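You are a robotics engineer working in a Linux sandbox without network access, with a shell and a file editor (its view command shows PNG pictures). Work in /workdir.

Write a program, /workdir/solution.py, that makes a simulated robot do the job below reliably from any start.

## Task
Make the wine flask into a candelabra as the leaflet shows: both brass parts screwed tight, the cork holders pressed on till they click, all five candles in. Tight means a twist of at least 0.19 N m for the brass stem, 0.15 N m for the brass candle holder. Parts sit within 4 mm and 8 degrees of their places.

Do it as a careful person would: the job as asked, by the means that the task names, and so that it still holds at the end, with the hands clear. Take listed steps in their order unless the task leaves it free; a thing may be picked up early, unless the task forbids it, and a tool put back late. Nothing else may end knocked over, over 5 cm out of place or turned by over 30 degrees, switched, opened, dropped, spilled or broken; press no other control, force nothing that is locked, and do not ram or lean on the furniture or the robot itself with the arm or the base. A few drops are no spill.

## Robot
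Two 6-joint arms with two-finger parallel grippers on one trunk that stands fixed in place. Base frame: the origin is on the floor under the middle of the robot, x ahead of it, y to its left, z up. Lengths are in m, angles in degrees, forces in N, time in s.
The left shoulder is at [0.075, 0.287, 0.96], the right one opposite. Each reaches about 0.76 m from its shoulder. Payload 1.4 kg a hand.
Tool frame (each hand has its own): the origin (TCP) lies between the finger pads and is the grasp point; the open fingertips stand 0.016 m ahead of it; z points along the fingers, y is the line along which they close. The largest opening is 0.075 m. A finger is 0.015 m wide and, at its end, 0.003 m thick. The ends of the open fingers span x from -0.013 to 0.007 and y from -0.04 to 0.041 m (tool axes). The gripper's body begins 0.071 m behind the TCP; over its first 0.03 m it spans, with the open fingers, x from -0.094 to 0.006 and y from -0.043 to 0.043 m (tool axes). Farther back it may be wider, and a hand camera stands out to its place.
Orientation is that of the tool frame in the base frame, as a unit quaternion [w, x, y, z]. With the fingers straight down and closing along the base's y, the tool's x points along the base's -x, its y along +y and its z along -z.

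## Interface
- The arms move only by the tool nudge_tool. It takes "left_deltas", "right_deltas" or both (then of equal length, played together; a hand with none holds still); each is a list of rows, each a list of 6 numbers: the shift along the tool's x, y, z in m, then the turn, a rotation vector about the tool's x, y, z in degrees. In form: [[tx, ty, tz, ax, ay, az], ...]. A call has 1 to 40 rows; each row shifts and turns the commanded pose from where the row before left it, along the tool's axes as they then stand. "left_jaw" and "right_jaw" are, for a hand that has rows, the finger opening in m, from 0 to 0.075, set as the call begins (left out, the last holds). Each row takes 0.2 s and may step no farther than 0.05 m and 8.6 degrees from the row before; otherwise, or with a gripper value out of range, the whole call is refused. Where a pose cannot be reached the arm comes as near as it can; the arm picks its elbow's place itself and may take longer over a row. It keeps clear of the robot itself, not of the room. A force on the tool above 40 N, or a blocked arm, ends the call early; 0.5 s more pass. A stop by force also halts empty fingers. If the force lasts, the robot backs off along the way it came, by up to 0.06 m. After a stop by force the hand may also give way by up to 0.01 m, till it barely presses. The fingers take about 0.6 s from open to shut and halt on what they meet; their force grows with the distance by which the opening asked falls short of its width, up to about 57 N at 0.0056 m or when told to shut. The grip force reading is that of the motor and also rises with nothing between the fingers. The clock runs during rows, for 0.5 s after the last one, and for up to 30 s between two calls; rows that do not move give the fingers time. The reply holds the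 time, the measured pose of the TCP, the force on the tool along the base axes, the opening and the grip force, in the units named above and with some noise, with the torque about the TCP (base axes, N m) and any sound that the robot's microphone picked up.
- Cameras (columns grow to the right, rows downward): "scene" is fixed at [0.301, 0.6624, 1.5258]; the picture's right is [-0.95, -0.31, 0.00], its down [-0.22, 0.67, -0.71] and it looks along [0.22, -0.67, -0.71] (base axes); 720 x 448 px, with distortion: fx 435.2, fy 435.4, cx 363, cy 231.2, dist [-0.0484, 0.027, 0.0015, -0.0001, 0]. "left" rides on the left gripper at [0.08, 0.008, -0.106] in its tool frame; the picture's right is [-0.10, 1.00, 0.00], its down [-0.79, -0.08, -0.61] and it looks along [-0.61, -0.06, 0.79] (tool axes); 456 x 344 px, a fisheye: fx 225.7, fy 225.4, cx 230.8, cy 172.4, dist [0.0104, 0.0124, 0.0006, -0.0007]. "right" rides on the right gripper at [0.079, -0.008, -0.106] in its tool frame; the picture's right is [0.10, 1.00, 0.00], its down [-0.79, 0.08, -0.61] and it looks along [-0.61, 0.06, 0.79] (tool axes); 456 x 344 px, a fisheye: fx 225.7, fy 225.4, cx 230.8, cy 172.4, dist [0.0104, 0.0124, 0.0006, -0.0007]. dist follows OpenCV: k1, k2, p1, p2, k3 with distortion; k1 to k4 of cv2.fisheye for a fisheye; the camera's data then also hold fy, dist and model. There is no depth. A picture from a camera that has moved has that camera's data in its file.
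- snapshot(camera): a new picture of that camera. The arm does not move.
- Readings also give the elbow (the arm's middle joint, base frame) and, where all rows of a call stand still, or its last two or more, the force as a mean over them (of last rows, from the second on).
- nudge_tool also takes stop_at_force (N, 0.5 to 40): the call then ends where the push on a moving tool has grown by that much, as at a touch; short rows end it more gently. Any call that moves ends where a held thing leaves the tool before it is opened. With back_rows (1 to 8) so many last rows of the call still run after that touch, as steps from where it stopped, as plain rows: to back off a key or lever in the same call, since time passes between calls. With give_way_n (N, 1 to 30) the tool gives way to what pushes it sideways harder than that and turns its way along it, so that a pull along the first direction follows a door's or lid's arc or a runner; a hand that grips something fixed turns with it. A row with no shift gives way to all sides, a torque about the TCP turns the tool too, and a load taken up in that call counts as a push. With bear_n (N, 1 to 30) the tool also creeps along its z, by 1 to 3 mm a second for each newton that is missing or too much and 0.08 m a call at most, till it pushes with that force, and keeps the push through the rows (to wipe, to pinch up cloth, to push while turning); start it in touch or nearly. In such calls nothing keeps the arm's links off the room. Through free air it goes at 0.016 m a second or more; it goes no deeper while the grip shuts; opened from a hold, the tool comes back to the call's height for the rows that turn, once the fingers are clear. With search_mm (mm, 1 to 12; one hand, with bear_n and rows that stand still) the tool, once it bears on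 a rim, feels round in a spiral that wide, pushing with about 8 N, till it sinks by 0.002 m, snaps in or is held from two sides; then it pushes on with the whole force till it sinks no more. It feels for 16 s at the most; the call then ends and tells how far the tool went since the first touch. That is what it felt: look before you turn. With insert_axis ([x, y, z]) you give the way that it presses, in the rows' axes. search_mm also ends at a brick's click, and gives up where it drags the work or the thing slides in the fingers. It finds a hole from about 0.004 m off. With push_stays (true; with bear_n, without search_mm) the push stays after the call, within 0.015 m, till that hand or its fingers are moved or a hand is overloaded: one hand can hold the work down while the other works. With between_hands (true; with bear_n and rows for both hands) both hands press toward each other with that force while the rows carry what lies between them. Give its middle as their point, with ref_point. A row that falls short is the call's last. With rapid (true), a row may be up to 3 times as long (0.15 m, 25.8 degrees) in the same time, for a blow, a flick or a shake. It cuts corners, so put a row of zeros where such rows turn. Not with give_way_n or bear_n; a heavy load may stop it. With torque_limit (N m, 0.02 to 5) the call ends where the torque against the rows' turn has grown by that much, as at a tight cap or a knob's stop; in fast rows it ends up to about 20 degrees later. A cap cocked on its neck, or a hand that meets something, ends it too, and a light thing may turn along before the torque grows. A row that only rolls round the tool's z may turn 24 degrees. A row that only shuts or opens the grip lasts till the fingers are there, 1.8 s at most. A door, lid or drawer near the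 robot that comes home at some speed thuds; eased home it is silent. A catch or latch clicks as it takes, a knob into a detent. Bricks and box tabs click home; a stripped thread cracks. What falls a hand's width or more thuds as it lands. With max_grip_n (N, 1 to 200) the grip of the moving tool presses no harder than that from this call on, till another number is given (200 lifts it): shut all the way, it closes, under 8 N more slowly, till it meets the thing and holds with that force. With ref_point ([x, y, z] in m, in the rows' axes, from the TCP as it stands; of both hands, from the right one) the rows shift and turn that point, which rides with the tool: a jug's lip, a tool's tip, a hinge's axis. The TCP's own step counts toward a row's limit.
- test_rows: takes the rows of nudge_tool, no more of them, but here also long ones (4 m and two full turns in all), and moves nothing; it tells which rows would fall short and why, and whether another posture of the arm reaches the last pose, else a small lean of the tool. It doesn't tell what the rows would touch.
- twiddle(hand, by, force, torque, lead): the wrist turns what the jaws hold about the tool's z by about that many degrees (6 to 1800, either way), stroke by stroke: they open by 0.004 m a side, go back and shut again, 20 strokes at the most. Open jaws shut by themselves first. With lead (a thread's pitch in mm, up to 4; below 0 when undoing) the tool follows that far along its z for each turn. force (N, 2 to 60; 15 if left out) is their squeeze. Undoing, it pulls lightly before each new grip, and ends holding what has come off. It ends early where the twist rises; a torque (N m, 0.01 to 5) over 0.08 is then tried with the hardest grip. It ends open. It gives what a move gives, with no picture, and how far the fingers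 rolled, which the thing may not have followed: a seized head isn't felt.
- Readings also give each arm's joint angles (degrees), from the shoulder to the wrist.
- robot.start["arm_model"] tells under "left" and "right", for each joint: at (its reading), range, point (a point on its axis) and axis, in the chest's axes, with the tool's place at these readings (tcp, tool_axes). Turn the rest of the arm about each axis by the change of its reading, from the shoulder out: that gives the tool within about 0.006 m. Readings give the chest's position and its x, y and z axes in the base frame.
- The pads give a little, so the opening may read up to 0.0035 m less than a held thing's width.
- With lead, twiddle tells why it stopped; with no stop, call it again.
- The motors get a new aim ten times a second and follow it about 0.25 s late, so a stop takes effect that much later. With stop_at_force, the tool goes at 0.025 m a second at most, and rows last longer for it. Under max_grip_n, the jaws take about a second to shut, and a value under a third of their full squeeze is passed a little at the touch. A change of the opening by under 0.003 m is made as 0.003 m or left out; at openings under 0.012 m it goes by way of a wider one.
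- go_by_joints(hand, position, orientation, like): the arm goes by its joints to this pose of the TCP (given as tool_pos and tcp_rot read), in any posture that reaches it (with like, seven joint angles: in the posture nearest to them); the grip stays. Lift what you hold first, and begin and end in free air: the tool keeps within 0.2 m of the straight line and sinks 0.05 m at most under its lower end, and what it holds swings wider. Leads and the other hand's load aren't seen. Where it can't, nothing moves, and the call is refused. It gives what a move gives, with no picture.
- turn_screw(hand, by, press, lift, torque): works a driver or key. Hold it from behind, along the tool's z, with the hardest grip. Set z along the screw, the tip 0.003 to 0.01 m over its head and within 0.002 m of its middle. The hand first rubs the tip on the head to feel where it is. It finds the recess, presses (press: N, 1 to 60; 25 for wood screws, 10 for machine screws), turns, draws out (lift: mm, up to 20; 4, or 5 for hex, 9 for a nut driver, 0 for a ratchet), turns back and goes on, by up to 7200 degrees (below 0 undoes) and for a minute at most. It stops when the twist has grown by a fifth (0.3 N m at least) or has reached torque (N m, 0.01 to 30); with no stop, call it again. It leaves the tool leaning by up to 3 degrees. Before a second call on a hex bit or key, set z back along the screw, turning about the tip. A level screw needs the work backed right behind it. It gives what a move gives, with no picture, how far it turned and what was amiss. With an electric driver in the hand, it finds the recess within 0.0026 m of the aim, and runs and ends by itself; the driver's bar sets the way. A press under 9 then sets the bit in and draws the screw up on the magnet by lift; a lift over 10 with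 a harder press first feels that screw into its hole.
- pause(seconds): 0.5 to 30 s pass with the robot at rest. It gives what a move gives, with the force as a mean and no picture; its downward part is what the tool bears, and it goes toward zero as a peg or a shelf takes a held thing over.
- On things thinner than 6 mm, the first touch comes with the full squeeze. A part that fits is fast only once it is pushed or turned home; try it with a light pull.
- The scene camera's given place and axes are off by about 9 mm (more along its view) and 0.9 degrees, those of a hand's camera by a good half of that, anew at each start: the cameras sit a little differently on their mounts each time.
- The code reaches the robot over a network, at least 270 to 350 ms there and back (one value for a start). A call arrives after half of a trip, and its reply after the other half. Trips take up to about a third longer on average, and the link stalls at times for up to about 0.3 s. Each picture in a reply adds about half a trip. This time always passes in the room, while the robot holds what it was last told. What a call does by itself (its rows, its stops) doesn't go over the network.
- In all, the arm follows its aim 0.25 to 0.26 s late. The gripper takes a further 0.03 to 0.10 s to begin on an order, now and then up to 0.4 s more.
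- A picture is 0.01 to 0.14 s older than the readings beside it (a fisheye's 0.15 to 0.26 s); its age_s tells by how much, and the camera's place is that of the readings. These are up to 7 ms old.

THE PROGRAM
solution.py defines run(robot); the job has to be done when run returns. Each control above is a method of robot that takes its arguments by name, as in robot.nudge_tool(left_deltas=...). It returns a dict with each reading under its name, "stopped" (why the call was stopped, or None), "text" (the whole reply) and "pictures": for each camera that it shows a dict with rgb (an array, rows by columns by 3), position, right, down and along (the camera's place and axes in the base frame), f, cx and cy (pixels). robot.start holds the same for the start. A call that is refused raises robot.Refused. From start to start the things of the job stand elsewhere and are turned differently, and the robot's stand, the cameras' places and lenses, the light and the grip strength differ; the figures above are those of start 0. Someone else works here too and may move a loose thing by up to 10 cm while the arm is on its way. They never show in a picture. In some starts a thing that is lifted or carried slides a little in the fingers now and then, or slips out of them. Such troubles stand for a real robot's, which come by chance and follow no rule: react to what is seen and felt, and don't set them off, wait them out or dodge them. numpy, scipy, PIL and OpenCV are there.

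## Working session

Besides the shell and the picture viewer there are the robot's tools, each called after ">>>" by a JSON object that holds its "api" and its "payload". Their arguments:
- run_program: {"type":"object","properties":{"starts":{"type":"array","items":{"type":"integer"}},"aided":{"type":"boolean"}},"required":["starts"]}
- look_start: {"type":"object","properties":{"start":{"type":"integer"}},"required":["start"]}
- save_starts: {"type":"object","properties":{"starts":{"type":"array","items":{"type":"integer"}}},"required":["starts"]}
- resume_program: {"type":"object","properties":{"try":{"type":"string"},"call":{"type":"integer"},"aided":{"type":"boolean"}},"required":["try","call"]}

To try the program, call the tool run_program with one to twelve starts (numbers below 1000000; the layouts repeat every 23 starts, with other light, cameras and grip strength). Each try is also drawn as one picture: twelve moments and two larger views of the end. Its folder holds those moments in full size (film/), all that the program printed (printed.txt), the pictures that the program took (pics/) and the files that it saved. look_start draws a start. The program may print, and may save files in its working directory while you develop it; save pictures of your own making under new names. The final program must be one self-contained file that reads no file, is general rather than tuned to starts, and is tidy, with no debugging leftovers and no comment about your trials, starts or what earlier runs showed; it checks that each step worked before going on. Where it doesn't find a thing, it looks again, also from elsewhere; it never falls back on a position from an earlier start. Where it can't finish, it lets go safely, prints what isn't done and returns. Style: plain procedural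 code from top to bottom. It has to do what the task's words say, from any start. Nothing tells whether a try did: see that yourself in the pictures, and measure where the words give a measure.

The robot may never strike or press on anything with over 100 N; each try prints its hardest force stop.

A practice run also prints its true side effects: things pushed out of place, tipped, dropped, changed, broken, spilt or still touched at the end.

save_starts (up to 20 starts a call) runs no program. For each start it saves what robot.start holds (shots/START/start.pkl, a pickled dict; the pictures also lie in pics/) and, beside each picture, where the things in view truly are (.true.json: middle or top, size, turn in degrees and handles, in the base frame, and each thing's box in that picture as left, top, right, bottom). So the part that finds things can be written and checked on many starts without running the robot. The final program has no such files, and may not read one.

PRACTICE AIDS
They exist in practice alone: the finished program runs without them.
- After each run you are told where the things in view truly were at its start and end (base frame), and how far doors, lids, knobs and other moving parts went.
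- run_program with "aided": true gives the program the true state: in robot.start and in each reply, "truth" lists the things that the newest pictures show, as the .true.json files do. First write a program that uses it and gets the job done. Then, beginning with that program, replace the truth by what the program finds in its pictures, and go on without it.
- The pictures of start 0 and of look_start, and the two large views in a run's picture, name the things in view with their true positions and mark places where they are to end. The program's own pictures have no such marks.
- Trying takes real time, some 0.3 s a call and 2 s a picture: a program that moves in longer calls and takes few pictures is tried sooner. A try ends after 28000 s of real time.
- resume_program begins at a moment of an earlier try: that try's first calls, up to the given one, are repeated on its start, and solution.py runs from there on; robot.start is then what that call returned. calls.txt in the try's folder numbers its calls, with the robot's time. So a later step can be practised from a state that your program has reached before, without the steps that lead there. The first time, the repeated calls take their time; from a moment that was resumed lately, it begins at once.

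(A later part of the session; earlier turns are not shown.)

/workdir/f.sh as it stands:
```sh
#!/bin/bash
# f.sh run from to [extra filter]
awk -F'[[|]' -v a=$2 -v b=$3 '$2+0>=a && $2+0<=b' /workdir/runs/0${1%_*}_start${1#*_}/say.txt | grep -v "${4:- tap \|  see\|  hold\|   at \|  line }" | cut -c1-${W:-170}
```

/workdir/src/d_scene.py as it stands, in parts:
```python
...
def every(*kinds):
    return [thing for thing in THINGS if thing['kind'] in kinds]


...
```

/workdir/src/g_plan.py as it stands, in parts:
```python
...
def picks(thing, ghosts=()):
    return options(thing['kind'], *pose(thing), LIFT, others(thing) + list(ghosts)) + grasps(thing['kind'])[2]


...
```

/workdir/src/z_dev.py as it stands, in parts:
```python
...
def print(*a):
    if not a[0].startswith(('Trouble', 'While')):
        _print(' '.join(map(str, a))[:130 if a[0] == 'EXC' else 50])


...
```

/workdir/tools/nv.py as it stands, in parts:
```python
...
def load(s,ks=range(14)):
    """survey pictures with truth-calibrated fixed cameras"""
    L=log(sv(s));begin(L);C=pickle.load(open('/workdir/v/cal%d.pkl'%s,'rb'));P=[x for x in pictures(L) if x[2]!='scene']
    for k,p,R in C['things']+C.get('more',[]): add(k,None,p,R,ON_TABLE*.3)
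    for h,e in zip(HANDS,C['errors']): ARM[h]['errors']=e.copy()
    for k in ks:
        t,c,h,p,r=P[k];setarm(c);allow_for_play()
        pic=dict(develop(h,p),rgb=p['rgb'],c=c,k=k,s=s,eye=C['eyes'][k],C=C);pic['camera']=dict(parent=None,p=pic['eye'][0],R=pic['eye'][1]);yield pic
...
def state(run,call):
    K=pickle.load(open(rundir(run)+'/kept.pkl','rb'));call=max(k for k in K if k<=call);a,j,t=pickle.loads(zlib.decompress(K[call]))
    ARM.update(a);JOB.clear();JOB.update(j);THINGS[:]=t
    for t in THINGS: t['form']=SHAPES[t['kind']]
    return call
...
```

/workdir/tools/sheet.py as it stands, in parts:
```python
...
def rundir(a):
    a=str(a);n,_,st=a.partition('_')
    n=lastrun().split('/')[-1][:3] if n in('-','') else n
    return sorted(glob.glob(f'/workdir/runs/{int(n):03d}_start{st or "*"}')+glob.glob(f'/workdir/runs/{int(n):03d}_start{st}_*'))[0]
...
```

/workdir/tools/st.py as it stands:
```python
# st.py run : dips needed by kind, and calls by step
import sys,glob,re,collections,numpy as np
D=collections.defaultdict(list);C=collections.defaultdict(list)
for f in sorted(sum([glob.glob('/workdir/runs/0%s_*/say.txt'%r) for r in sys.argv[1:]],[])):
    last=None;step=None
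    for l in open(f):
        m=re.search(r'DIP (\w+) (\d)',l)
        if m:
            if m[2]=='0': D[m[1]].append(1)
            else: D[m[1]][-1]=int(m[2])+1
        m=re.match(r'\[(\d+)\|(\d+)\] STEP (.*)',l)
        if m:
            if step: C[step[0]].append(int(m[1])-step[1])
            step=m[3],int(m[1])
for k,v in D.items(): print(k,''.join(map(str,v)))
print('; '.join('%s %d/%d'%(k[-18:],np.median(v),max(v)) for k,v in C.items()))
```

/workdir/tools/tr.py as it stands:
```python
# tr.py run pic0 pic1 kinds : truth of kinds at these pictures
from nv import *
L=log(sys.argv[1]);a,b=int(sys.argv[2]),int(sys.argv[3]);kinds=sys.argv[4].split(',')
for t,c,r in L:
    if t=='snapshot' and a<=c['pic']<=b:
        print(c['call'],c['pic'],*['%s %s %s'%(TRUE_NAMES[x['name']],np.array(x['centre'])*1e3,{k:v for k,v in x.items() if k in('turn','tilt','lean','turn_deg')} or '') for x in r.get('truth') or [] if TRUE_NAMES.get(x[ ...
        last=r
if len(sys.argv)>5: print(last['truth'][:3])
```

>>> {"api": "run_program", "payload": {"starts": [5,15,27,30,31,33,34,35,40,41,42,44], "aided": true}}

```text
start 5: the program ran to its end; ended at 4739 s after 2096 calls; force stops 0; side effects: none; picture: runs/039_start5/film.png
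truly, at the start (base frame, m): copper drip pan middle [0.353, 0.166, 0.745], turned -1.0 degrees; wooden bead middle [0.273, 0.033, 0.752], turned 114.0 degrees; dark arm middle [0.493, 0.103, 0.753], turned 96.0 degrees; pale arm middle [0.43, 0.111, 0.753], turned 96.0 degrees; tin drip dish middle [0.343, 0.066, 0.744], turned 25.0 degrees; red candle middle [0.445, -0.383, 0.787], turned -102.0 degrees; tin drip dish middle [0.342, 0.254, 0.744], turned -74.0 degrees; red candle middle [0.437, -0.419, 0.787], turned -102.0 degrees; tin drip dish middle [0.362, -0.039, 0.744], turned 49.0 degrees; red candle middle [0.43, -0.454, 0.787], turned -102.0 degrees; tin drip dish middle [0.261, -0.092, 0.744], turned 130.0 degrees; red candle middle [0.422, -0.489, 0.787], turned -102.0 degrees; tin drip dish middle [0.24, 0.156, 0.744], turned -168.0 degrees; white candle middle [0.414, -0.524, 0.787], turned -102.0 degrees; brass stem middle [0.223, 0.245, 0.758], turned -105.0 degrees; brass candle holder middle [0.332, -0.461, 0.754], turned -108.0 degrees
truly, at the end (base frame, m): copper drip pan middle [0.385, -0.018, 0.951], turned -18.0 degrees; wooden bead middle [0.385, -0.018, 0.982], turned 69.0 degrees; dark arm middle [0.385, -0.017, 0.969], turned 89.0 degrees; pale arm middle [0.386, -0.018, 0.969], turned 179.0 degrees; tin drip dish middle [0.471, -0.019, 0.975], turned 53.0 degrees; red candle middle [0.471, -0.019, 1.03], turned -54.0 degrees; tin drip dish middle [0.384, -0.102, 0.975], turned -90.0 degrees; red candle middle [0.386, 0.067, 1.03], turned -37.0 degrees; tin drip dish middle [0.386, 0.067, 0.975], turned 57.0 degrees; red candle middle [0.386, -0.102, 1.03], turned -35.0 degrees; tin drip dish middle [0.385, -0.017, 0.999],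 turned 92.0 degrees; red candle middle [0.302, -0.016, 1.03], turned 7.0 degrees; tin drip dish middle [0.301, -0.016, 0.975], turned -124.0 degrees; white candle middle [0.392, -0.022, 1.06], turned -16.0 degrees; brass stem middle [0.385, -0.017, 0.965], turned -140.0 degrees; brass candle holder middle [0.385, -0.017, 1.011], turned -23.0 degrees
Not done: look the candelabra over
calls 2096 steps left 1

start 15: the program ran to its end; ended at 2960 s after 1280 calls; force stops 0; side effects: none; picture: runs/039_start15/film.png
truly, at the start (base frame, m): copper drip pan middle [0.618, -0.311, 0.745], turned 119.0 degrees; wooden bead middle [0.466, 0.036, 0.752], turned -139.0 degrees; dark arm middle [0.398, 0.183, 0.753], turned -98.0 degrees; pale arm middle [0.542, 0.164, 0.753], turned -104.0 degrees; tin drip dish middle [0.328, -0.181, 0.744], turned -2.0 degrees; red candle middle [0.398, -0.376, 0.787], turned -82.0 degrees; tin drip dish middle [0.567, -0.017, 0.744], turned 34.0 degrees; red candle middle [0.403, -0.412, 0.787], turned -82.0 degrees; tin drip dish middle [0.312, 0.278, 0.744], turned -61.0 degrees; red candle middle [0.408, -0.447, 0.787], turned -82.0 degrees; tin drip dish middle [0.494, 0.315, 0.744], turned 122.0 degrees; red candle middle [0.414, -0.483, 0.787], turned -82.0 degrees; tin drip dish middle [0.28, 0.161, 0.744], turned 25.0 degrees; white candle middle [0.419, -0.519, 0.787], turned -82.0 degrees; brass stem middle [0.645, -0.113, 0.758], turned 45.0 degrees; brass candle holder middle [0.32, -0.475, 0.754], turned -56.0 degrees
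truly, at the end (base frame, m): copper drip pan middle [0.337, -0.041, 0.951], turned 6.0 degrees; wooden bead middle [0.336, -0.042, 0.982], turned 28.0 degrees; dark arm middle [0.337, -0.041, 0.969], turned 101.0 degrees; pale arm middle [0.337, -0.041, 0.969], turned -169.0 degrees; tin drip dish middle [0.354, -0.124, 0.975], turned -11.0 degrees; red candle middle [0.398, -0.376, 0.787], turned -82.0 degrees; tin drip dish middle [0.336, -0.042, 0.999], turned -91.0 degrees; red candle middle [0.403, -0.412, 0.787], turned -82.0 degrees; tin drip dish middle [0.32, 0.043, 0.975], turned -59.0 degrees; red candle middle [0.408, -0.447, 0.787], turned -82.0 degrees; tin drip dish middle [0.42, -0.025, 0.975], turned 77.0 degrees; red candle middle [0.414, -0.483, 0.787], turned -82.0 degrees; tin drip dish middle [0.583, 0.242, 0.744], turned 111.0 degrees; white candle middle [0.419, -0.519, 0.787], turned -82.0 degrees; brass stem middle [0.336, -0.041, 0.965], turned -141.0 degrees; brass candle holder middle [0.336, -0.041, 1.011], turned -134.0 degrees
Not done: put a drip dish on a peg, press a cork h
calls 1280 steps left 11

start 27: the program ran to its end; ended at 1083 s after 378 calls; force stops 0; side effects: none; picture: runs/039_start27/film.png
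truly, at the start (base frame, m): copper drip pan middle [0.243, -0.053, 0.745], turned -60.0 degrees; wooden bead middle [0.516, 0.138, 0.752], turned 57.0 degrees; dark arm middle [0.438, 0.36, 0.753], turned -174.0 degrees; pale arm middle [0.427, 0.177, 0.753], turned -90.0 degrees; tin drip dish middle [0.344, 0.241, 0.744], turned -113.0 degrees; red candle middle [0.564, -0.317, 0.787], turned -109.0 degrees; tin drip dish middle [0.301, 0.066, 0.744], turned 125.0 degrees; red candle middle [0.552, -0.351, 0.787], turned -109.0 degrees; tin drip dish middle [0.281, 0.162, 0.744], turned -100.0 degrees; red candle middle [0.541, -0.385, 0.787], turned -109.0 degrees; tin drip dish middle [0.376, 0.125, 0.744], turned -179.0 degrees; red candle middle [0.529, -0.419, 0.787], turned -109.0 degrees; tin drip dish middle [0.26, 0.342, 0.744], turned -96.0 degrees; white candle middle [0.517, -0.453, 0.787], turned -109.0 degrees; brass stem middle [0.551, -0.201, 0.758], turned 54.0 degrees; brass candle holder middle [0.406, -0.266, 0.754], turned -50.0 degrees
truly, at the end (base frame, m): copper drip pan middle [0.517, 0.181, 0.745], turned 69.0 degrees; wooden bead middle [0.511, 0.109, 0.752], turned 74.0 degrees; dark arm middle [0.438, 0.36, 0.753], turned -174.0 degrees; pale arm middle [0.427, 0.177, 0.753], turned -90.0 degrees; tin drip dish middle [0.344, 0.241, 0.744], turned -113.0 degrees; red candle middle [0.564, -0.317, 0.787], turned -109.0 degrees; tin drip dish middle [0.571, 0.262, 0.744], turned -175.0 degrees; red candle middle [0.552, -0.351, 0.787], turned -109.0 degrees; tin drip dish middle [0.281, 0.162, 0.744], turned -100.0 degrees; red candle middle [0.541, -0.385, 0.787], turned -109.0 degrees; tin drip dish middle [0.376, 0.125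, 0.744], turned -179.0 degrees; red candle middle [0.529, -0.419, 0.787], turned -109.0 degrees; tin drip dish middle [0.26, 0.342, 0.744], turned -96.0 degrees; white candle middle [0.517, -0.453, 0.787], turned -109.0 degrees; brass stem middle [0.388, -0.011, 0.965], turned 39.0 degrees; brass candle holder middle [0.406, -0.266, 0.754], turned -50.0 degrees
Not done: put the copper pan on, put the dark arm 
calls 378 steps left 22

start 30: the program ran to its end; ended at 984 s after 362 calls; force stops 0; side effects: none; picture: runs/039_start30/film.png
truly, at the start (base frame, m): copper drip pan middle [0.536, -0.083, 0.745], turned 103.0 degrees; wooden bead middle [0.486, -0.208, 0.752], turned 15.0 degrees; dark arm middle [0.564, 0.226, 0.753], turned -103.0 degrees; pale arm middle [0.323, 0.379, 0.753], turned 32.0 degrees; tin drip dish middle [0.323, 0.13, 0.744], turned 59.0 degrees; red candle middle [0.468, -0.279, 0.787], turned -127.0 degrees; tin drip dish middle [0.371, 0.226, 0.744], turned -52.0 degrees; red candle middle [0.446, -0.308, 0.787], turned -127.0 degrees; tin drip dish middle [0.274, 0.26, 0.744], turned -167.0 degrees; red candle middle [0.424, -0.337, 0.787], turned -127.0 degrees; tin drip dish middle [0.309, 0.046, 0.744], turned 125.0 degrees; red candle middle [0.403, -0.366, 0.787], turned -127.0 degrees; tin drip dish middle [0.235, 0.025, 0.744], turned 89.0 degrees; white candle middle [0.381, -0.394, 0.787], turned -127.0 degrees; brass stem middle [0.431, 0.034, 0.758], turned 114.0 degrees; brass candle holder middle [0.583, -0.226, 0.754], turned -171.0 degrees
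truly, at the end (base frame, m): copper drip pan middle [0.561, 0.07, 0.745], turned 121.0 degrees; wooden bead middle [0.486, -0.208, 0.752], turned 15.0 degrees; dark arm middle [0.564, 0.226, 0.753], turned -103.0 degrees; pale arm middle [0.323, 0.379, 0.753], turned 32.0 degrees; tin drip dish middle [0.323, 0.13, 0.744], turned 59.0 degrees; red candle middle [0.468, -0.279, 0.787], turned -127.0 degrees; tin drip dish middle [0.371, 0.226, 0.744], turned -52.0 degrees; red candle middle [0.446, -0.308, 0.787], turned -127.0 degrees; tin drip dish middle [0.274, 0.26, 0.744], turned -167.0 degrees; red candle middle [0.424, -0.337, 0.787], turned -127.0 degrees; tin drip dish middle [0.487, 0.304, 0.744], turned -170.0 degrees; red candle middle [0.403, -0.366, 0.787], turned -127.0 degrees; tin drip dish middle [0.448, 0.238, 0.744], turned 129.0 degrees; white candle middle [0.381, -0.394, 0.787], turned -127.0 degrees; brass stem middle [0.382, -0.003, 0.965], turned -47.0 degrees; brass candle holder middle [0.583, -0.226, 0.754], turned -171.0 degrees
Not done: put the copper pan on, put the dark arm 
calls 362 steps left 22

start 31: the program ran to its end; ended at 582 s after 164 calls; force stops 0; side effects: wc pan is still touched; picture: runs/039_start31/film.png
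truly, at the start (base frame, m): copper drip pan middle [0.637, 0.025, 0.745], turned 1.0 degrees; wooden bead middle [0.306, 0.152, 0.752], turned 98.0 degrees; dark arm middle [0.42, 0.469, 0.753], turned -6.0 degrees; pale arm middle [0.557, 0.321, 0.753], turned -21.0 degrees; tin drip dish middle [0.402, 0.084, 0.744], turned 89.0 degrees; red candle middle [0.552, -0.302, 0.787], turned -130.0 degrees; tin drip dish middle [0.378, 0.216, 0.744], turned -8.0 degrees; red candle middle [0.529, -0.33, 0.787], turned -130.0 degrees; tin drip dish middle [0.371, 0.402, 0.744], turned -113.0 degrees; red candle middle [0.506, -0.357, 0.787], turned -130.0 degrees; tin drip dish middle [0.518, 0.195, 0.744], turned -81.0 degrees; red candle middle [0.483, -0.385, 0.787], turned -130.0 degrees; tin drip dish middle [0.377, 0.291, 0.744], turned -54.0 degrees; white candle middle [0.46, -0.413, 0.787], turned -130.0 degrees; brass stem middle [0.396, -0.02, 0.758], turned -48.0 degrees; brass candle holder middle [0.479, -0.165, 0.754], turned -65.0 degrees
truly, at the end (base frame, m): copper drip pan middle [0.256, 0.4, 1.009], turned 77.0 degrees; wooden bead middle [0.306, 0.152, 0.752], turned 98.0 degrees; dark arm middle [0.42, 0.469, 0.753], turned -6.0 degrees; pale arm middle [0.557, 0.321, 0.753], turned -21.0 degrees; tin drip dish middle [0.402, 0.084, 0.744], turned 89.0 degrees; red candle middle [0.552, -0.302, 0.787], turned -130.0 degrees; tin drip dish middle [0.378, 0.216, 0.744], turned -8.0 degrees; red candle middle [0.529, -0.33, 0.787], turned -130.0 degrees; tin drip dish middle [0.371, 0.402, 0.744], turned -113.0 degrees; red candle middle [0.506, -0.357, 0.787], turned -130.0 degrees; tin drip dish middle [0.518, 0.195, 0.744], turned -81.0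 degrees; red candle middle [0.483, -0.385, 0.787], turned -130.0 degrees; tin drip dish middle [0.377, 0.291, 0.744], turned -54.0 degrees; white candle middle [0.46, -0.413, 0.787], turned -130.0 degrees; brass stem middle [0.548, -0.497, 0.753], turned -42.0 degrees; brass candle holder middle [0.479, -0.165, 0.754], turned -65.0 degrees
Not done: stand the flask within reach, lay out th
calls 164 steps left 26

start 33: the program ran to its end; ended at 3003 s after 1460 calls; force stops 0; side effects: none; picture: runs/039_start33/film.png
truly, at the start (base frame, m): copper drip pan middle [0.293, -0.165, 0.745], turned -85.0 degrees; wooden bead middle [0.468, 0.296, 0.752], turned 123.0 degrees; dark arm middle [0.532, 0.154, 0.753], turned 106.0 degrees; pale arm middle [0.415, 0.287, 0.753], turned 96.0 degrees; tin drip dish middle [0.453, 0.119, 0.744], turned 165.0 degrees; red candle middle [0.503, -0.284, 0.787], turned -96.0 degrees; tin drip dish middle [0.373, 0.128, 0.744], turned 32.0 degrees; red candle middle [0.499, -0.32, 0.787], turned -96.0 degrees; tin drip dish middle [0.258, 0.266, 0.744], turned 111.0 degrees; red candle middle [0.496, -0.355, 0.787], turned -96.0 degrees; tin drip dish middle [0.346, 0.202, 0.744], turned 160.0 degrees; red candle middle [0.492, -0.391, 0.787], turned -96.0 degrees; tin drip dish middle [0.295, -0.015, 0.744], turned -89.0 degrees; white candle middle [0.488, -0.427, 0.787], turned -96.0 degrees; brass stem middle [0.608, -0.17, 0.758], turned 151.0 degrees; brass candle holder middle [0.518, -0.211, 0.754], turned 162.0 degrees
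truly, at the end (base frame, m): copper drip pan middle [0.404, -0.014, 0.951], turned -111.0 degrees; wooden bead middle [0.404, -0.014, 0.982], turned 49.0 degrees; dark arm middle [0.404, -0.014, 0.969], turned 78.0 degrees; pale arm middle [0.404, -0.014, 0.969], turned 168.0 degrees; tin drip dish middle [0.487, -0.031, 0.975], turned 173.0 degrees; red candle middle [0.487, -0.031, 1.03], turned -72.0 degrees; tin drip dish middle [0.422, 0.07, 0.975], turned 18.0 degrees; red candle middle [0.422, 0.07, 1.03], turned -41.0 degrees; tin drip dish middle [0.321, 0.005, 0.975], turned -113.0 degrees; red candle middle [0.321, 0.004, 1.03], turned -48.0 degrees; tin drip dish middle [0.386, -0.097, 0.975], turned 138.0 degrees; red candle middle [0.388, -0.096, 1.03], turned -42.0 degrees; tin drip dish middle [0.404, -0.014, 0.999], turned -122.0 degrees; white candle middle [0.404, -0.014, 1.054], turned -32.0 degrees; brass stem middle [0.404, -0.014, 0.965], turned 84.0 degrees; brass candle holder middle [0.404, -0.014, 1.011], turned 179.0 degrees
The candelabra is complete.
calls 1460 steps left 0

start 34: the program ran to its end; ended at 2915 s after 1460 calls; force stops 0; side effects: none; picture: runs/039_start34/film.png
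truly, at the start (base frame, m): copper drip pan middle [0.439, -0.258, 0.745], turned 86.0 degrees; wooden bead middle [0.329, -0.083, 0.752], turned 129.0 degrees; dark arm middle [0.562, 0.279, 0.753], turned -92.0 degrees; pale arm middle [0.486, 0.318, 0.753], turned 81.0 degrees; tin drip dish middle [0.279, 0.022, 0.744], turned -106.0 degrees; red candle middle [0.517, -0.375, 0.787], turned -77.0 degrees; tin drip dish middle [0.58, -0.095, 0.744], turned -141.0 degrees; red candle middle [0.525, -0.41, 0.787], turned -77.0 degrees; tin drip dish middle [0.391, 0.167, 0.744], turned -21.0 degrees; red candle middle [0.533, -0.445, 0.787], turned -77.0 degrees; tin drip dish middle [0.368, 0.298, 0.744], turned -49.0 degrees; red candle middle [0.541, -0.48, 0.787], turned -77.0 degrees; tin drip dish middle [0.357, -0.021, 0.744], turned 171.0 degrees; white candle middle [0.549, -0.515, 0.787], turned -77.0 degrees; brass stem middle [0.342, -0.18, 0.758], turned 144.0 degrees; brass candle holder middle [0.548, -0.211, 0.754], turned -117.0 degrees
truly, at the end (base frame, m): copper drip pan middle [0.385, 0.009, 0.951], turned 129.0 degrees; wooden bead middle [0.385, 0.009, 0.982], turned 112.0 degrees; dark arm middle [0.386, 0.009, 0.969], turned -97.0 degrees; pale arm middle [0.386, 0.008, 0.969], turned -7.0 degrees; tin drip dish middle [0.385, 0.009, 0.999], turned -85.0 degrees; red candle middle [0.396, 0.092, 1.03], turned 0.0 degrees; tin drip dish middle [0.376, -0.075, 0.975], turned -117.0 degrees; red candle middle [0.471, -0.001, 1.03], turned -12.0 degrees; tin drip dish middle [0.396, 0.092, 0.975], turned -31.0 degrees; red candle middle [0.302, 0.019, 1.03], turned 17.0 degrees; tin drip dish middle [0.47, -0.001, 0.975], turned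 -76.0 degrees; red candle middle [0.377, -0.076, 1.03], turned -10.0 degrees; tin drip dish middle [0.301, 0.018, 0.975], turned -173.0 degrees; white candle middle [0.385, 0.009, 1.054], turned -19.0 degrees; brass stem middle [0.385, 0.009, 0.965], turned 29.0 degrees; brass candle holder middle [0.385, 0.009, 1.011], turned -112.0 degrees
The candelabra is complete.
calls 1460 steps left 0

start 35: the program ran to its end; ended at 2911 s after 1513 calls; force stops 0; side effects: none; picture: runs/039_start35/film.png
truly, at the start (base frame, m): copper drip pan middle [0.487, 0.065, 0.745], turned -72.0 degrees; wooden bead middle [0.28, 0.0, 0.752], turned 122.0 degrees; dark arm middle [0.553, 0.263, 0.753], turned -101.0 degrees; pale arm middle [0.495, 0.297, 0.753], turned -89.0 degrees; tin drip dish middle [0.435, 0.193, 0.744], turned 6.0 degrees; red candle middle [0.469, -0.314, 0.787], turned -83.0 degrees; tin drip dish middle [0.285, 0.093, 0.744], turned 166.0 degrees; red candle middle [0.474, -0.35, 0.787], turned -83.0 degrees; tin drip dish middle [0.316, 0.349, 0.744], turned -92.0 degrees; red candle middle [0.478, -0.386, 0.787], turned -83.0 degrees; tin drip dish middle [0.631, -0.062, 0.744], turned -46.0 degrees; red candle middle [0.483, -0.421, 0.787], turned -83.0 degrees; tin drip dish middle [0.341, 0.218, 0.744], turned 161.0 degrees; white candle middle [0.487, -0.457, 0.787], turned -83.0 degrees; brass stem middle [0.388, 0.096, 0.758], turned 21.0 degrees; brass candle holder middle [0.392, -0.169, 0.754], turned -14.0 degrees
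truly, at the end (base frame, m): copper drip pan middle [0.387, -0.023, 0.951], turned -78.0 degrees; wooden bead middle [0.388, -0.024, 0.982], turned 83.0 degrees; dark arm middle [0.387, -0.023, 0.969], turned 89.0 degrees; pale arm middle [0.387, -0.023, 0.969], turned -1.0 degrees; tin drip dish middle [0.472, -0.025, 0.975], turned -10.0 degrees; red candle middle [0.472, -0.025, 1.03], turned -40.0 degrees; tin drip dish middle [0.302, -0.021, 0.975], turned 179.0 degrees; red candle middle [0.389, 0.063, 1.03], turned -16.0 degrees; tin drip dish middle [0.386, -0.107, 0.975], turned 143.0 degrees; red candle middle [0.386, -0.108, 1.03], turned -29.0 degrees; tin drip dish middle [0.387, -0.023, 0.999], turned -33.0 degrees; red candle middle [0.303, -0.02, 1.03], turned -19.0 degrees; tin drip dish middle [0.388, 0.062, 0.975], turned 153.0 degrees; white candle middle [0.387, -0.024, 1.054], turned -31.0 degrees; brass stem middle [0.387, -0.023, 0.965], turned -8.0 degrees; brass candle holder middle [0.387, -0.023, 1.011], turned -29.0 degrees
The candelabra is complete.
calls 1513 steps left 0

start 40: the program ran to its end; ended at 817 s after 327 calls; force stops 0; side effects: none; picture: runs/039_start40/film.png
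truly, at the start (base frame, m): copper drip pan middle [0.602, -0.051, 0.745], turned 85.0 degrees; wooden bead middle [0.578, 0.084, 0.752], turned -174.0 degrees; dark arm middle [0.59, 0.285, 0.753], turned -86.0 degrees; pale arm middle [0.429, 0.285, 0.753], turned -5.0 degrees; tin drip dish middle [0.487, 0.097, 0.744], turned 135.0 degrees; red candle middle [0.372, -0.362, 0.787], turned -60.0 degrees; tin drip dish middle [0.36, 0.09, 0.744], turned 104.0 degrees; red candle middle [0.39, -0.393, 0.787], turned -60.0 degrees; tin drip dish middle [0.499, 0.188, 0.744], turned -59.0 degrees; red candle middle [0.408, -0.424, 0.787], turned -60.0 degrees; tin drip dish middle [0.291, 0.199, 0.744], turned 81.0 degrees; red candle middle [0.426, -0.455, 0.787], turned -60.0 degrees; tin drip dish middle [0.39, -0.046, 0.744], turned 166.0 degrees; white candle middle [0.444, -0.486, 0.787], turned -60.0 degrees; brass stem middle [0.293, -0.13, 0.758], turned 106.0 degrees; brass candle holder middle [0.61, -0.145, 0.754], turned -82.0 degrees
truly, at the end (base frame, m): copper drip pan middle [0.388, -0.014, 0.951], turned 149.0 degrees; wooden bead middle [0.578, 0.084, 0.752], turned -174.0 degrees; dark arm middle [0.372, 0.405, 0.768], turned 20.0 degrees; pale arm middle [0.429, 0.285, 0.753], turned -5.0 degrees; tin drip dish middle [0.487, 0.097, 0.744], turned 135.0 degrees; red candle middle [0.372, -0.362, 0.787], turned -60.0 degrees; tin drip dish middle [0.397, 0.351, 0.744], turned 160.0 degrees; red candle middle [0.39, -0.393, 0.787], turned -60.0 degrees; tin drip dish middle [0.499, 0.188, 0.744], turned -59.0 degrees; red candle middle [0.408, -0.424, 0.787], turned -60.0 degrees; tin drip dish middle [0.291, 0.199, 0.744], turned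 81.0 degrees; red candle middle [0.426, -0.455, 0.787], turned -60.0 degrees; tin drip dish middle [0.562, -0.358, 0.744], turned 120.0 degrees; white candle middle [0.444, -0.486, 0.787], turned -60.0 degrees; brass stem middle [0.387, -0.014, 0.965], turned 36.0 degrees; brass candle holder middle [0.61, -0.145, 0.754], turned -82.0 degrees
EXC [0])
                                                            ~~~~~~~~~~~~~~~^^^
IndexError: list index out of range

calls 327 steps left 21

start 41: the program ran to its end; ended at 3413 s after 1745 calls; force stops 0; side effects: none; picture: runs/039_start41/film.png
truly, at the start (base frame, m): copper drip pan middle [0.65, 0.015, 0.745], turned 1.0 degrees; wooden bead middle [0.447, 0.184, 0.752], turned -23.0 degrees; dark arm middle [0.63, 0.215, 0.753], turned 92.0 degrees; pale arm middle [0.528, 0.209, 0.753], turned -79.0 degrees; tin drip dish middle [0.376, 0.165, 0.744], turned 106.0 degrees; red candle middle [0.561, -0.454, 0.787], turned -126.0 degrees; tin drip dish middle [0.368, 0.328, 0.744], turned 6.0 degrees; red candle middle [0.54, -0.483, 0.787], turned -126.0 degrees; tin drip dish middle [0.443, 0.295, 0.744], turned -2.0 degrees; red candle middle [0.519, -0.512, 0.787], turned -126.0 degrees; tin drip dish middle [0.553, 0.028, 0.744], turned -123.0 degrees; red candle middle [0.498, -0.541, 0.787], turned -126.0 degrees; tin drip dish middle [0.361, 0.259, 0.744], turned -25.0 degrees; white candle middle [0.477, -0.57, 0.787], turned -126.0 degrees; brass stem middle [0.419, 0.059, 0.758], turned -166.0 degrees; brass candle holder middle [0.412, -0.076, 0.754], turned 83.0 degrees
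truly, at the end (base frame, m): copper drip pan middle [0.406, -0.022, 0.951], turned -24.0 degrees; wooden bead middle [0.406, -0.022, 0.982], turned -72.0 degrees; dark arm middle [0.406, -0.022, 0.969], turned 90.0 degrees; pale arm middle [0.406, -0.022, 0.969], turned 0.0 degrees; tin drip dish middle [0.491, -0.023, 0.975], turned 116.0 degrees; red candle middle [0.492, -0.023, 1.03], turned -51.0 degrees; tin drip dish middle [0.407, 0.063, 0.975], turned -67.0 degrees; red candle middle [0.407, 0.063, 1.03], turned -36.0 degrees; tin drip dish middle [0.406, -0.022, 0.999], turned -52.0 degrees; red candle middle [0.407, -0.107, 1.03], turned -60.0 degrees; tin drip dish middle [0.321, -0.021, 0.975], turned -117.0 degrees; red candle middle [0.322, -0.021, 1.03], turned -40.0 degrees; tin drip dish middle [0.406, -0.107, 0.975], turned -64.0 degrees; white candle middle [0.406, -0.022, 1.054], turned -46.0 degrees; brass stem middle [0.406, -0.022, 0.965], turned -8.0 degrees; brass candle holder middle [0.406, -0.022, 1.011], turned 65.0 degrees
The candelabra is complete.
calls 1745 steps left 0

start 42: the program ran to its end; ended at 3015 s after 1637 calls; force stops 0; side effects: none; picture: runs/039_start42/film.png
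truly, at the start (base frame, m): copper drip pan middle [0.3, -0.145, 0.745], turned 47.0 degrees; wooden bead middle [0.276, 0.338, 0.752], turned -172.0 degrees; dark arm middle [0.555, 0.273, 0.753], turned -90.0 degrees; pale arm middle [0.383, 0.163, 0.753], turned -87.0 degrees; tin drip dish middle [0.328, -0.037, 0.744], turned -48.0 degrees; red candle middle [0.641, -0.172, 0.787], turned -99.0 degrees; tin drip dish middle [0.345, 0.336, 0.744], turned -120.0 degrees; red candle middle [0.636, -0.207, 0.787], turned -99.0 degrees; tin drip dish middle [0.324, 0.153, 0.744], turned -158.0 degrees; red candle middle [0.63, -0.243, 0.787], turned -99.0 degrees; tin drip dish middle [0.303, 0.075, 0.744], turned 175.0 degrees; red candle middle [0.625, -0.278, 0.787], turned -99.0 degrees; tin drip dish middle [0.497, 0.125, 0.744], turned -3.0 degrees; white candle middle [0.619, -0.314, 0.787], turned -99.0 degrees; brass stem middle [0.43, -0.17, 0.758], turned 153.0 degrees; brass candle holder middle [0.544, -0.156, 0.754], turned 113.0 degrees
truly, at the end (base frame, m): copper drip pan middle [0.39, -0.02, 0.951], turned 21.0 degrees; wooden bead middle [0.389, -0.02, 0.982], turned 50.0 degrees; dark arm middle [0.39, -0.02, 0.969], turned -100.0 degrees; pale arm middle [0.39, -0.02, 0.969], turned -9.0 degrees; tin drip dish middle [0.474, -0.034, 0.975], turned 1.0 degrees; red candle middle [0.377, -0.103, 1.03], turned -74.0 degrees; tin drip dish middle [0.376, -0.104, 0.975], turned 119.0 degrees; red candle middle [0.306, -0.006, 1.03], turned -54.0 degrees; tin drip dish middle [0.307, -0.007, 0.975], turned -160.0 degrees; red candle middle [0.475, -0.034, 1.031], turned -75.0 degrees; tin drip dish middle [0.389, -0.02, 0.999], turned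 -179.0 degrees; red candle middle [0.406, 0.064, 1.03], turned -48.0 degrees; tin drip dish middle [0.404, 0.064, 0.975], turned -30.0 degrees; white candle middle [0.389, -0.021, 1.054], turned -49.0 degrees; brass stem middle [0.389, -0.021, 0.965], turned 82.0 degrees; brass candle holder middle [0.389, -0.021, 1.011], turned 108.0 degrees
The candelabra is complete.
calls 1637 steps left 0

start 44: the program ran to its end; ended at 4018 s after 2101 calls; force stops 0; side effects: wc candle5 on the floor; picture: runs/039_start44/film.png
truly, at the start (base frame, m): copper drip pan middle [0.666, -0.136, 0.745], turned -97.0 degrees; wooden bead middle [0.462, 0.032, 0.752], turned -147.0 degrees; dark arm middle [0.563, 0.158, 0.753], turned -86.0 degrees; pale arm middle [0.484, 0.373, 0.753], turned -159.0 degrees; tin drip dish middle [0.395, 0.124, 0.744], turned -65.0 degrees; red candle middle [0.558, -0.368, 0.787], turned -71.0 degrees; tin drip dish middle [0.305, 0.071, 0.744], turned -163.0 degrees; red candle middle [0.57, -0.402, 0.787], turned -71.0 degrees; tin drip dish middle [0.303, 0.197, 0.744], turned 156.0 degrees; red candle middle [0.582, -0.436, 0.787], turned -71.0 degrees; tin drip dish middle [0.331, -0.003, 0.744], turned 65.0 degrees; red candle middle [0.594, -0.47, 0.787], turned -71.0 degrees; tin drip dish middle [0.443, 0.256, 0.744], turned 75.0 degrees; white candle middle [0.606, -0.504, 0.787], turned -71.0 degrees; brass stem middle [0.321, 0.351, 0.758], turned -139.0 degrees; brass candle holder middle [0.58, -0.303, 0.754], turned 127.0 degrees
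truly, at the end (base frame, m): copper drip pan middle [0.39, -0.01, 0.951], turned -60.0 degrees; wooden bead middle [0.391, -0.01, 0.982], turned -160.0 degrees; dark arm middle [0.391, -0.01, 0.969], turned -88.0 degrees; pale arm middle [0.391, -0.01, 0.969], turned -177.0 degrees; tin drip dish middle [0.393, -0.094, 0.975], turned -100.0 degrees; red candle middle [0.476, -0.005, 1.03], turned -16.0 degrees; tin drip dish middle [0.387, 0.075, 0.975], turned -140.0 degrees; red candle middle [0.388, 0.075, 1.03], turned 9.0 degrees; tin drip dish middle [0.305, -0.014, 0.975], turned 164.0 degrees; red candle middle [0.58, -0.436, 0.787], turned -71.0 degrees; tin drip dish middle [0.391, -0.01, 0.999], turned 86.0 degrees; red candle middle [0.592, -0.47, 0.787], turned -71.0 degrees; tin drip dish middle [0.476, -0.005, 0.975], turned 65.0 degrees; brass stem middle [0.391, -0.01, 0.965], turned -113.0 degrees; brass candle holder middle [0.391, -0.01, 1.011], turned 179.0 degrees; cork candle holder middle [0.394, -0.095, 0.987], turned 124.0 degrees
Not done: put a candle in, look the candelabra ove
calls 2101 steps left 4
```

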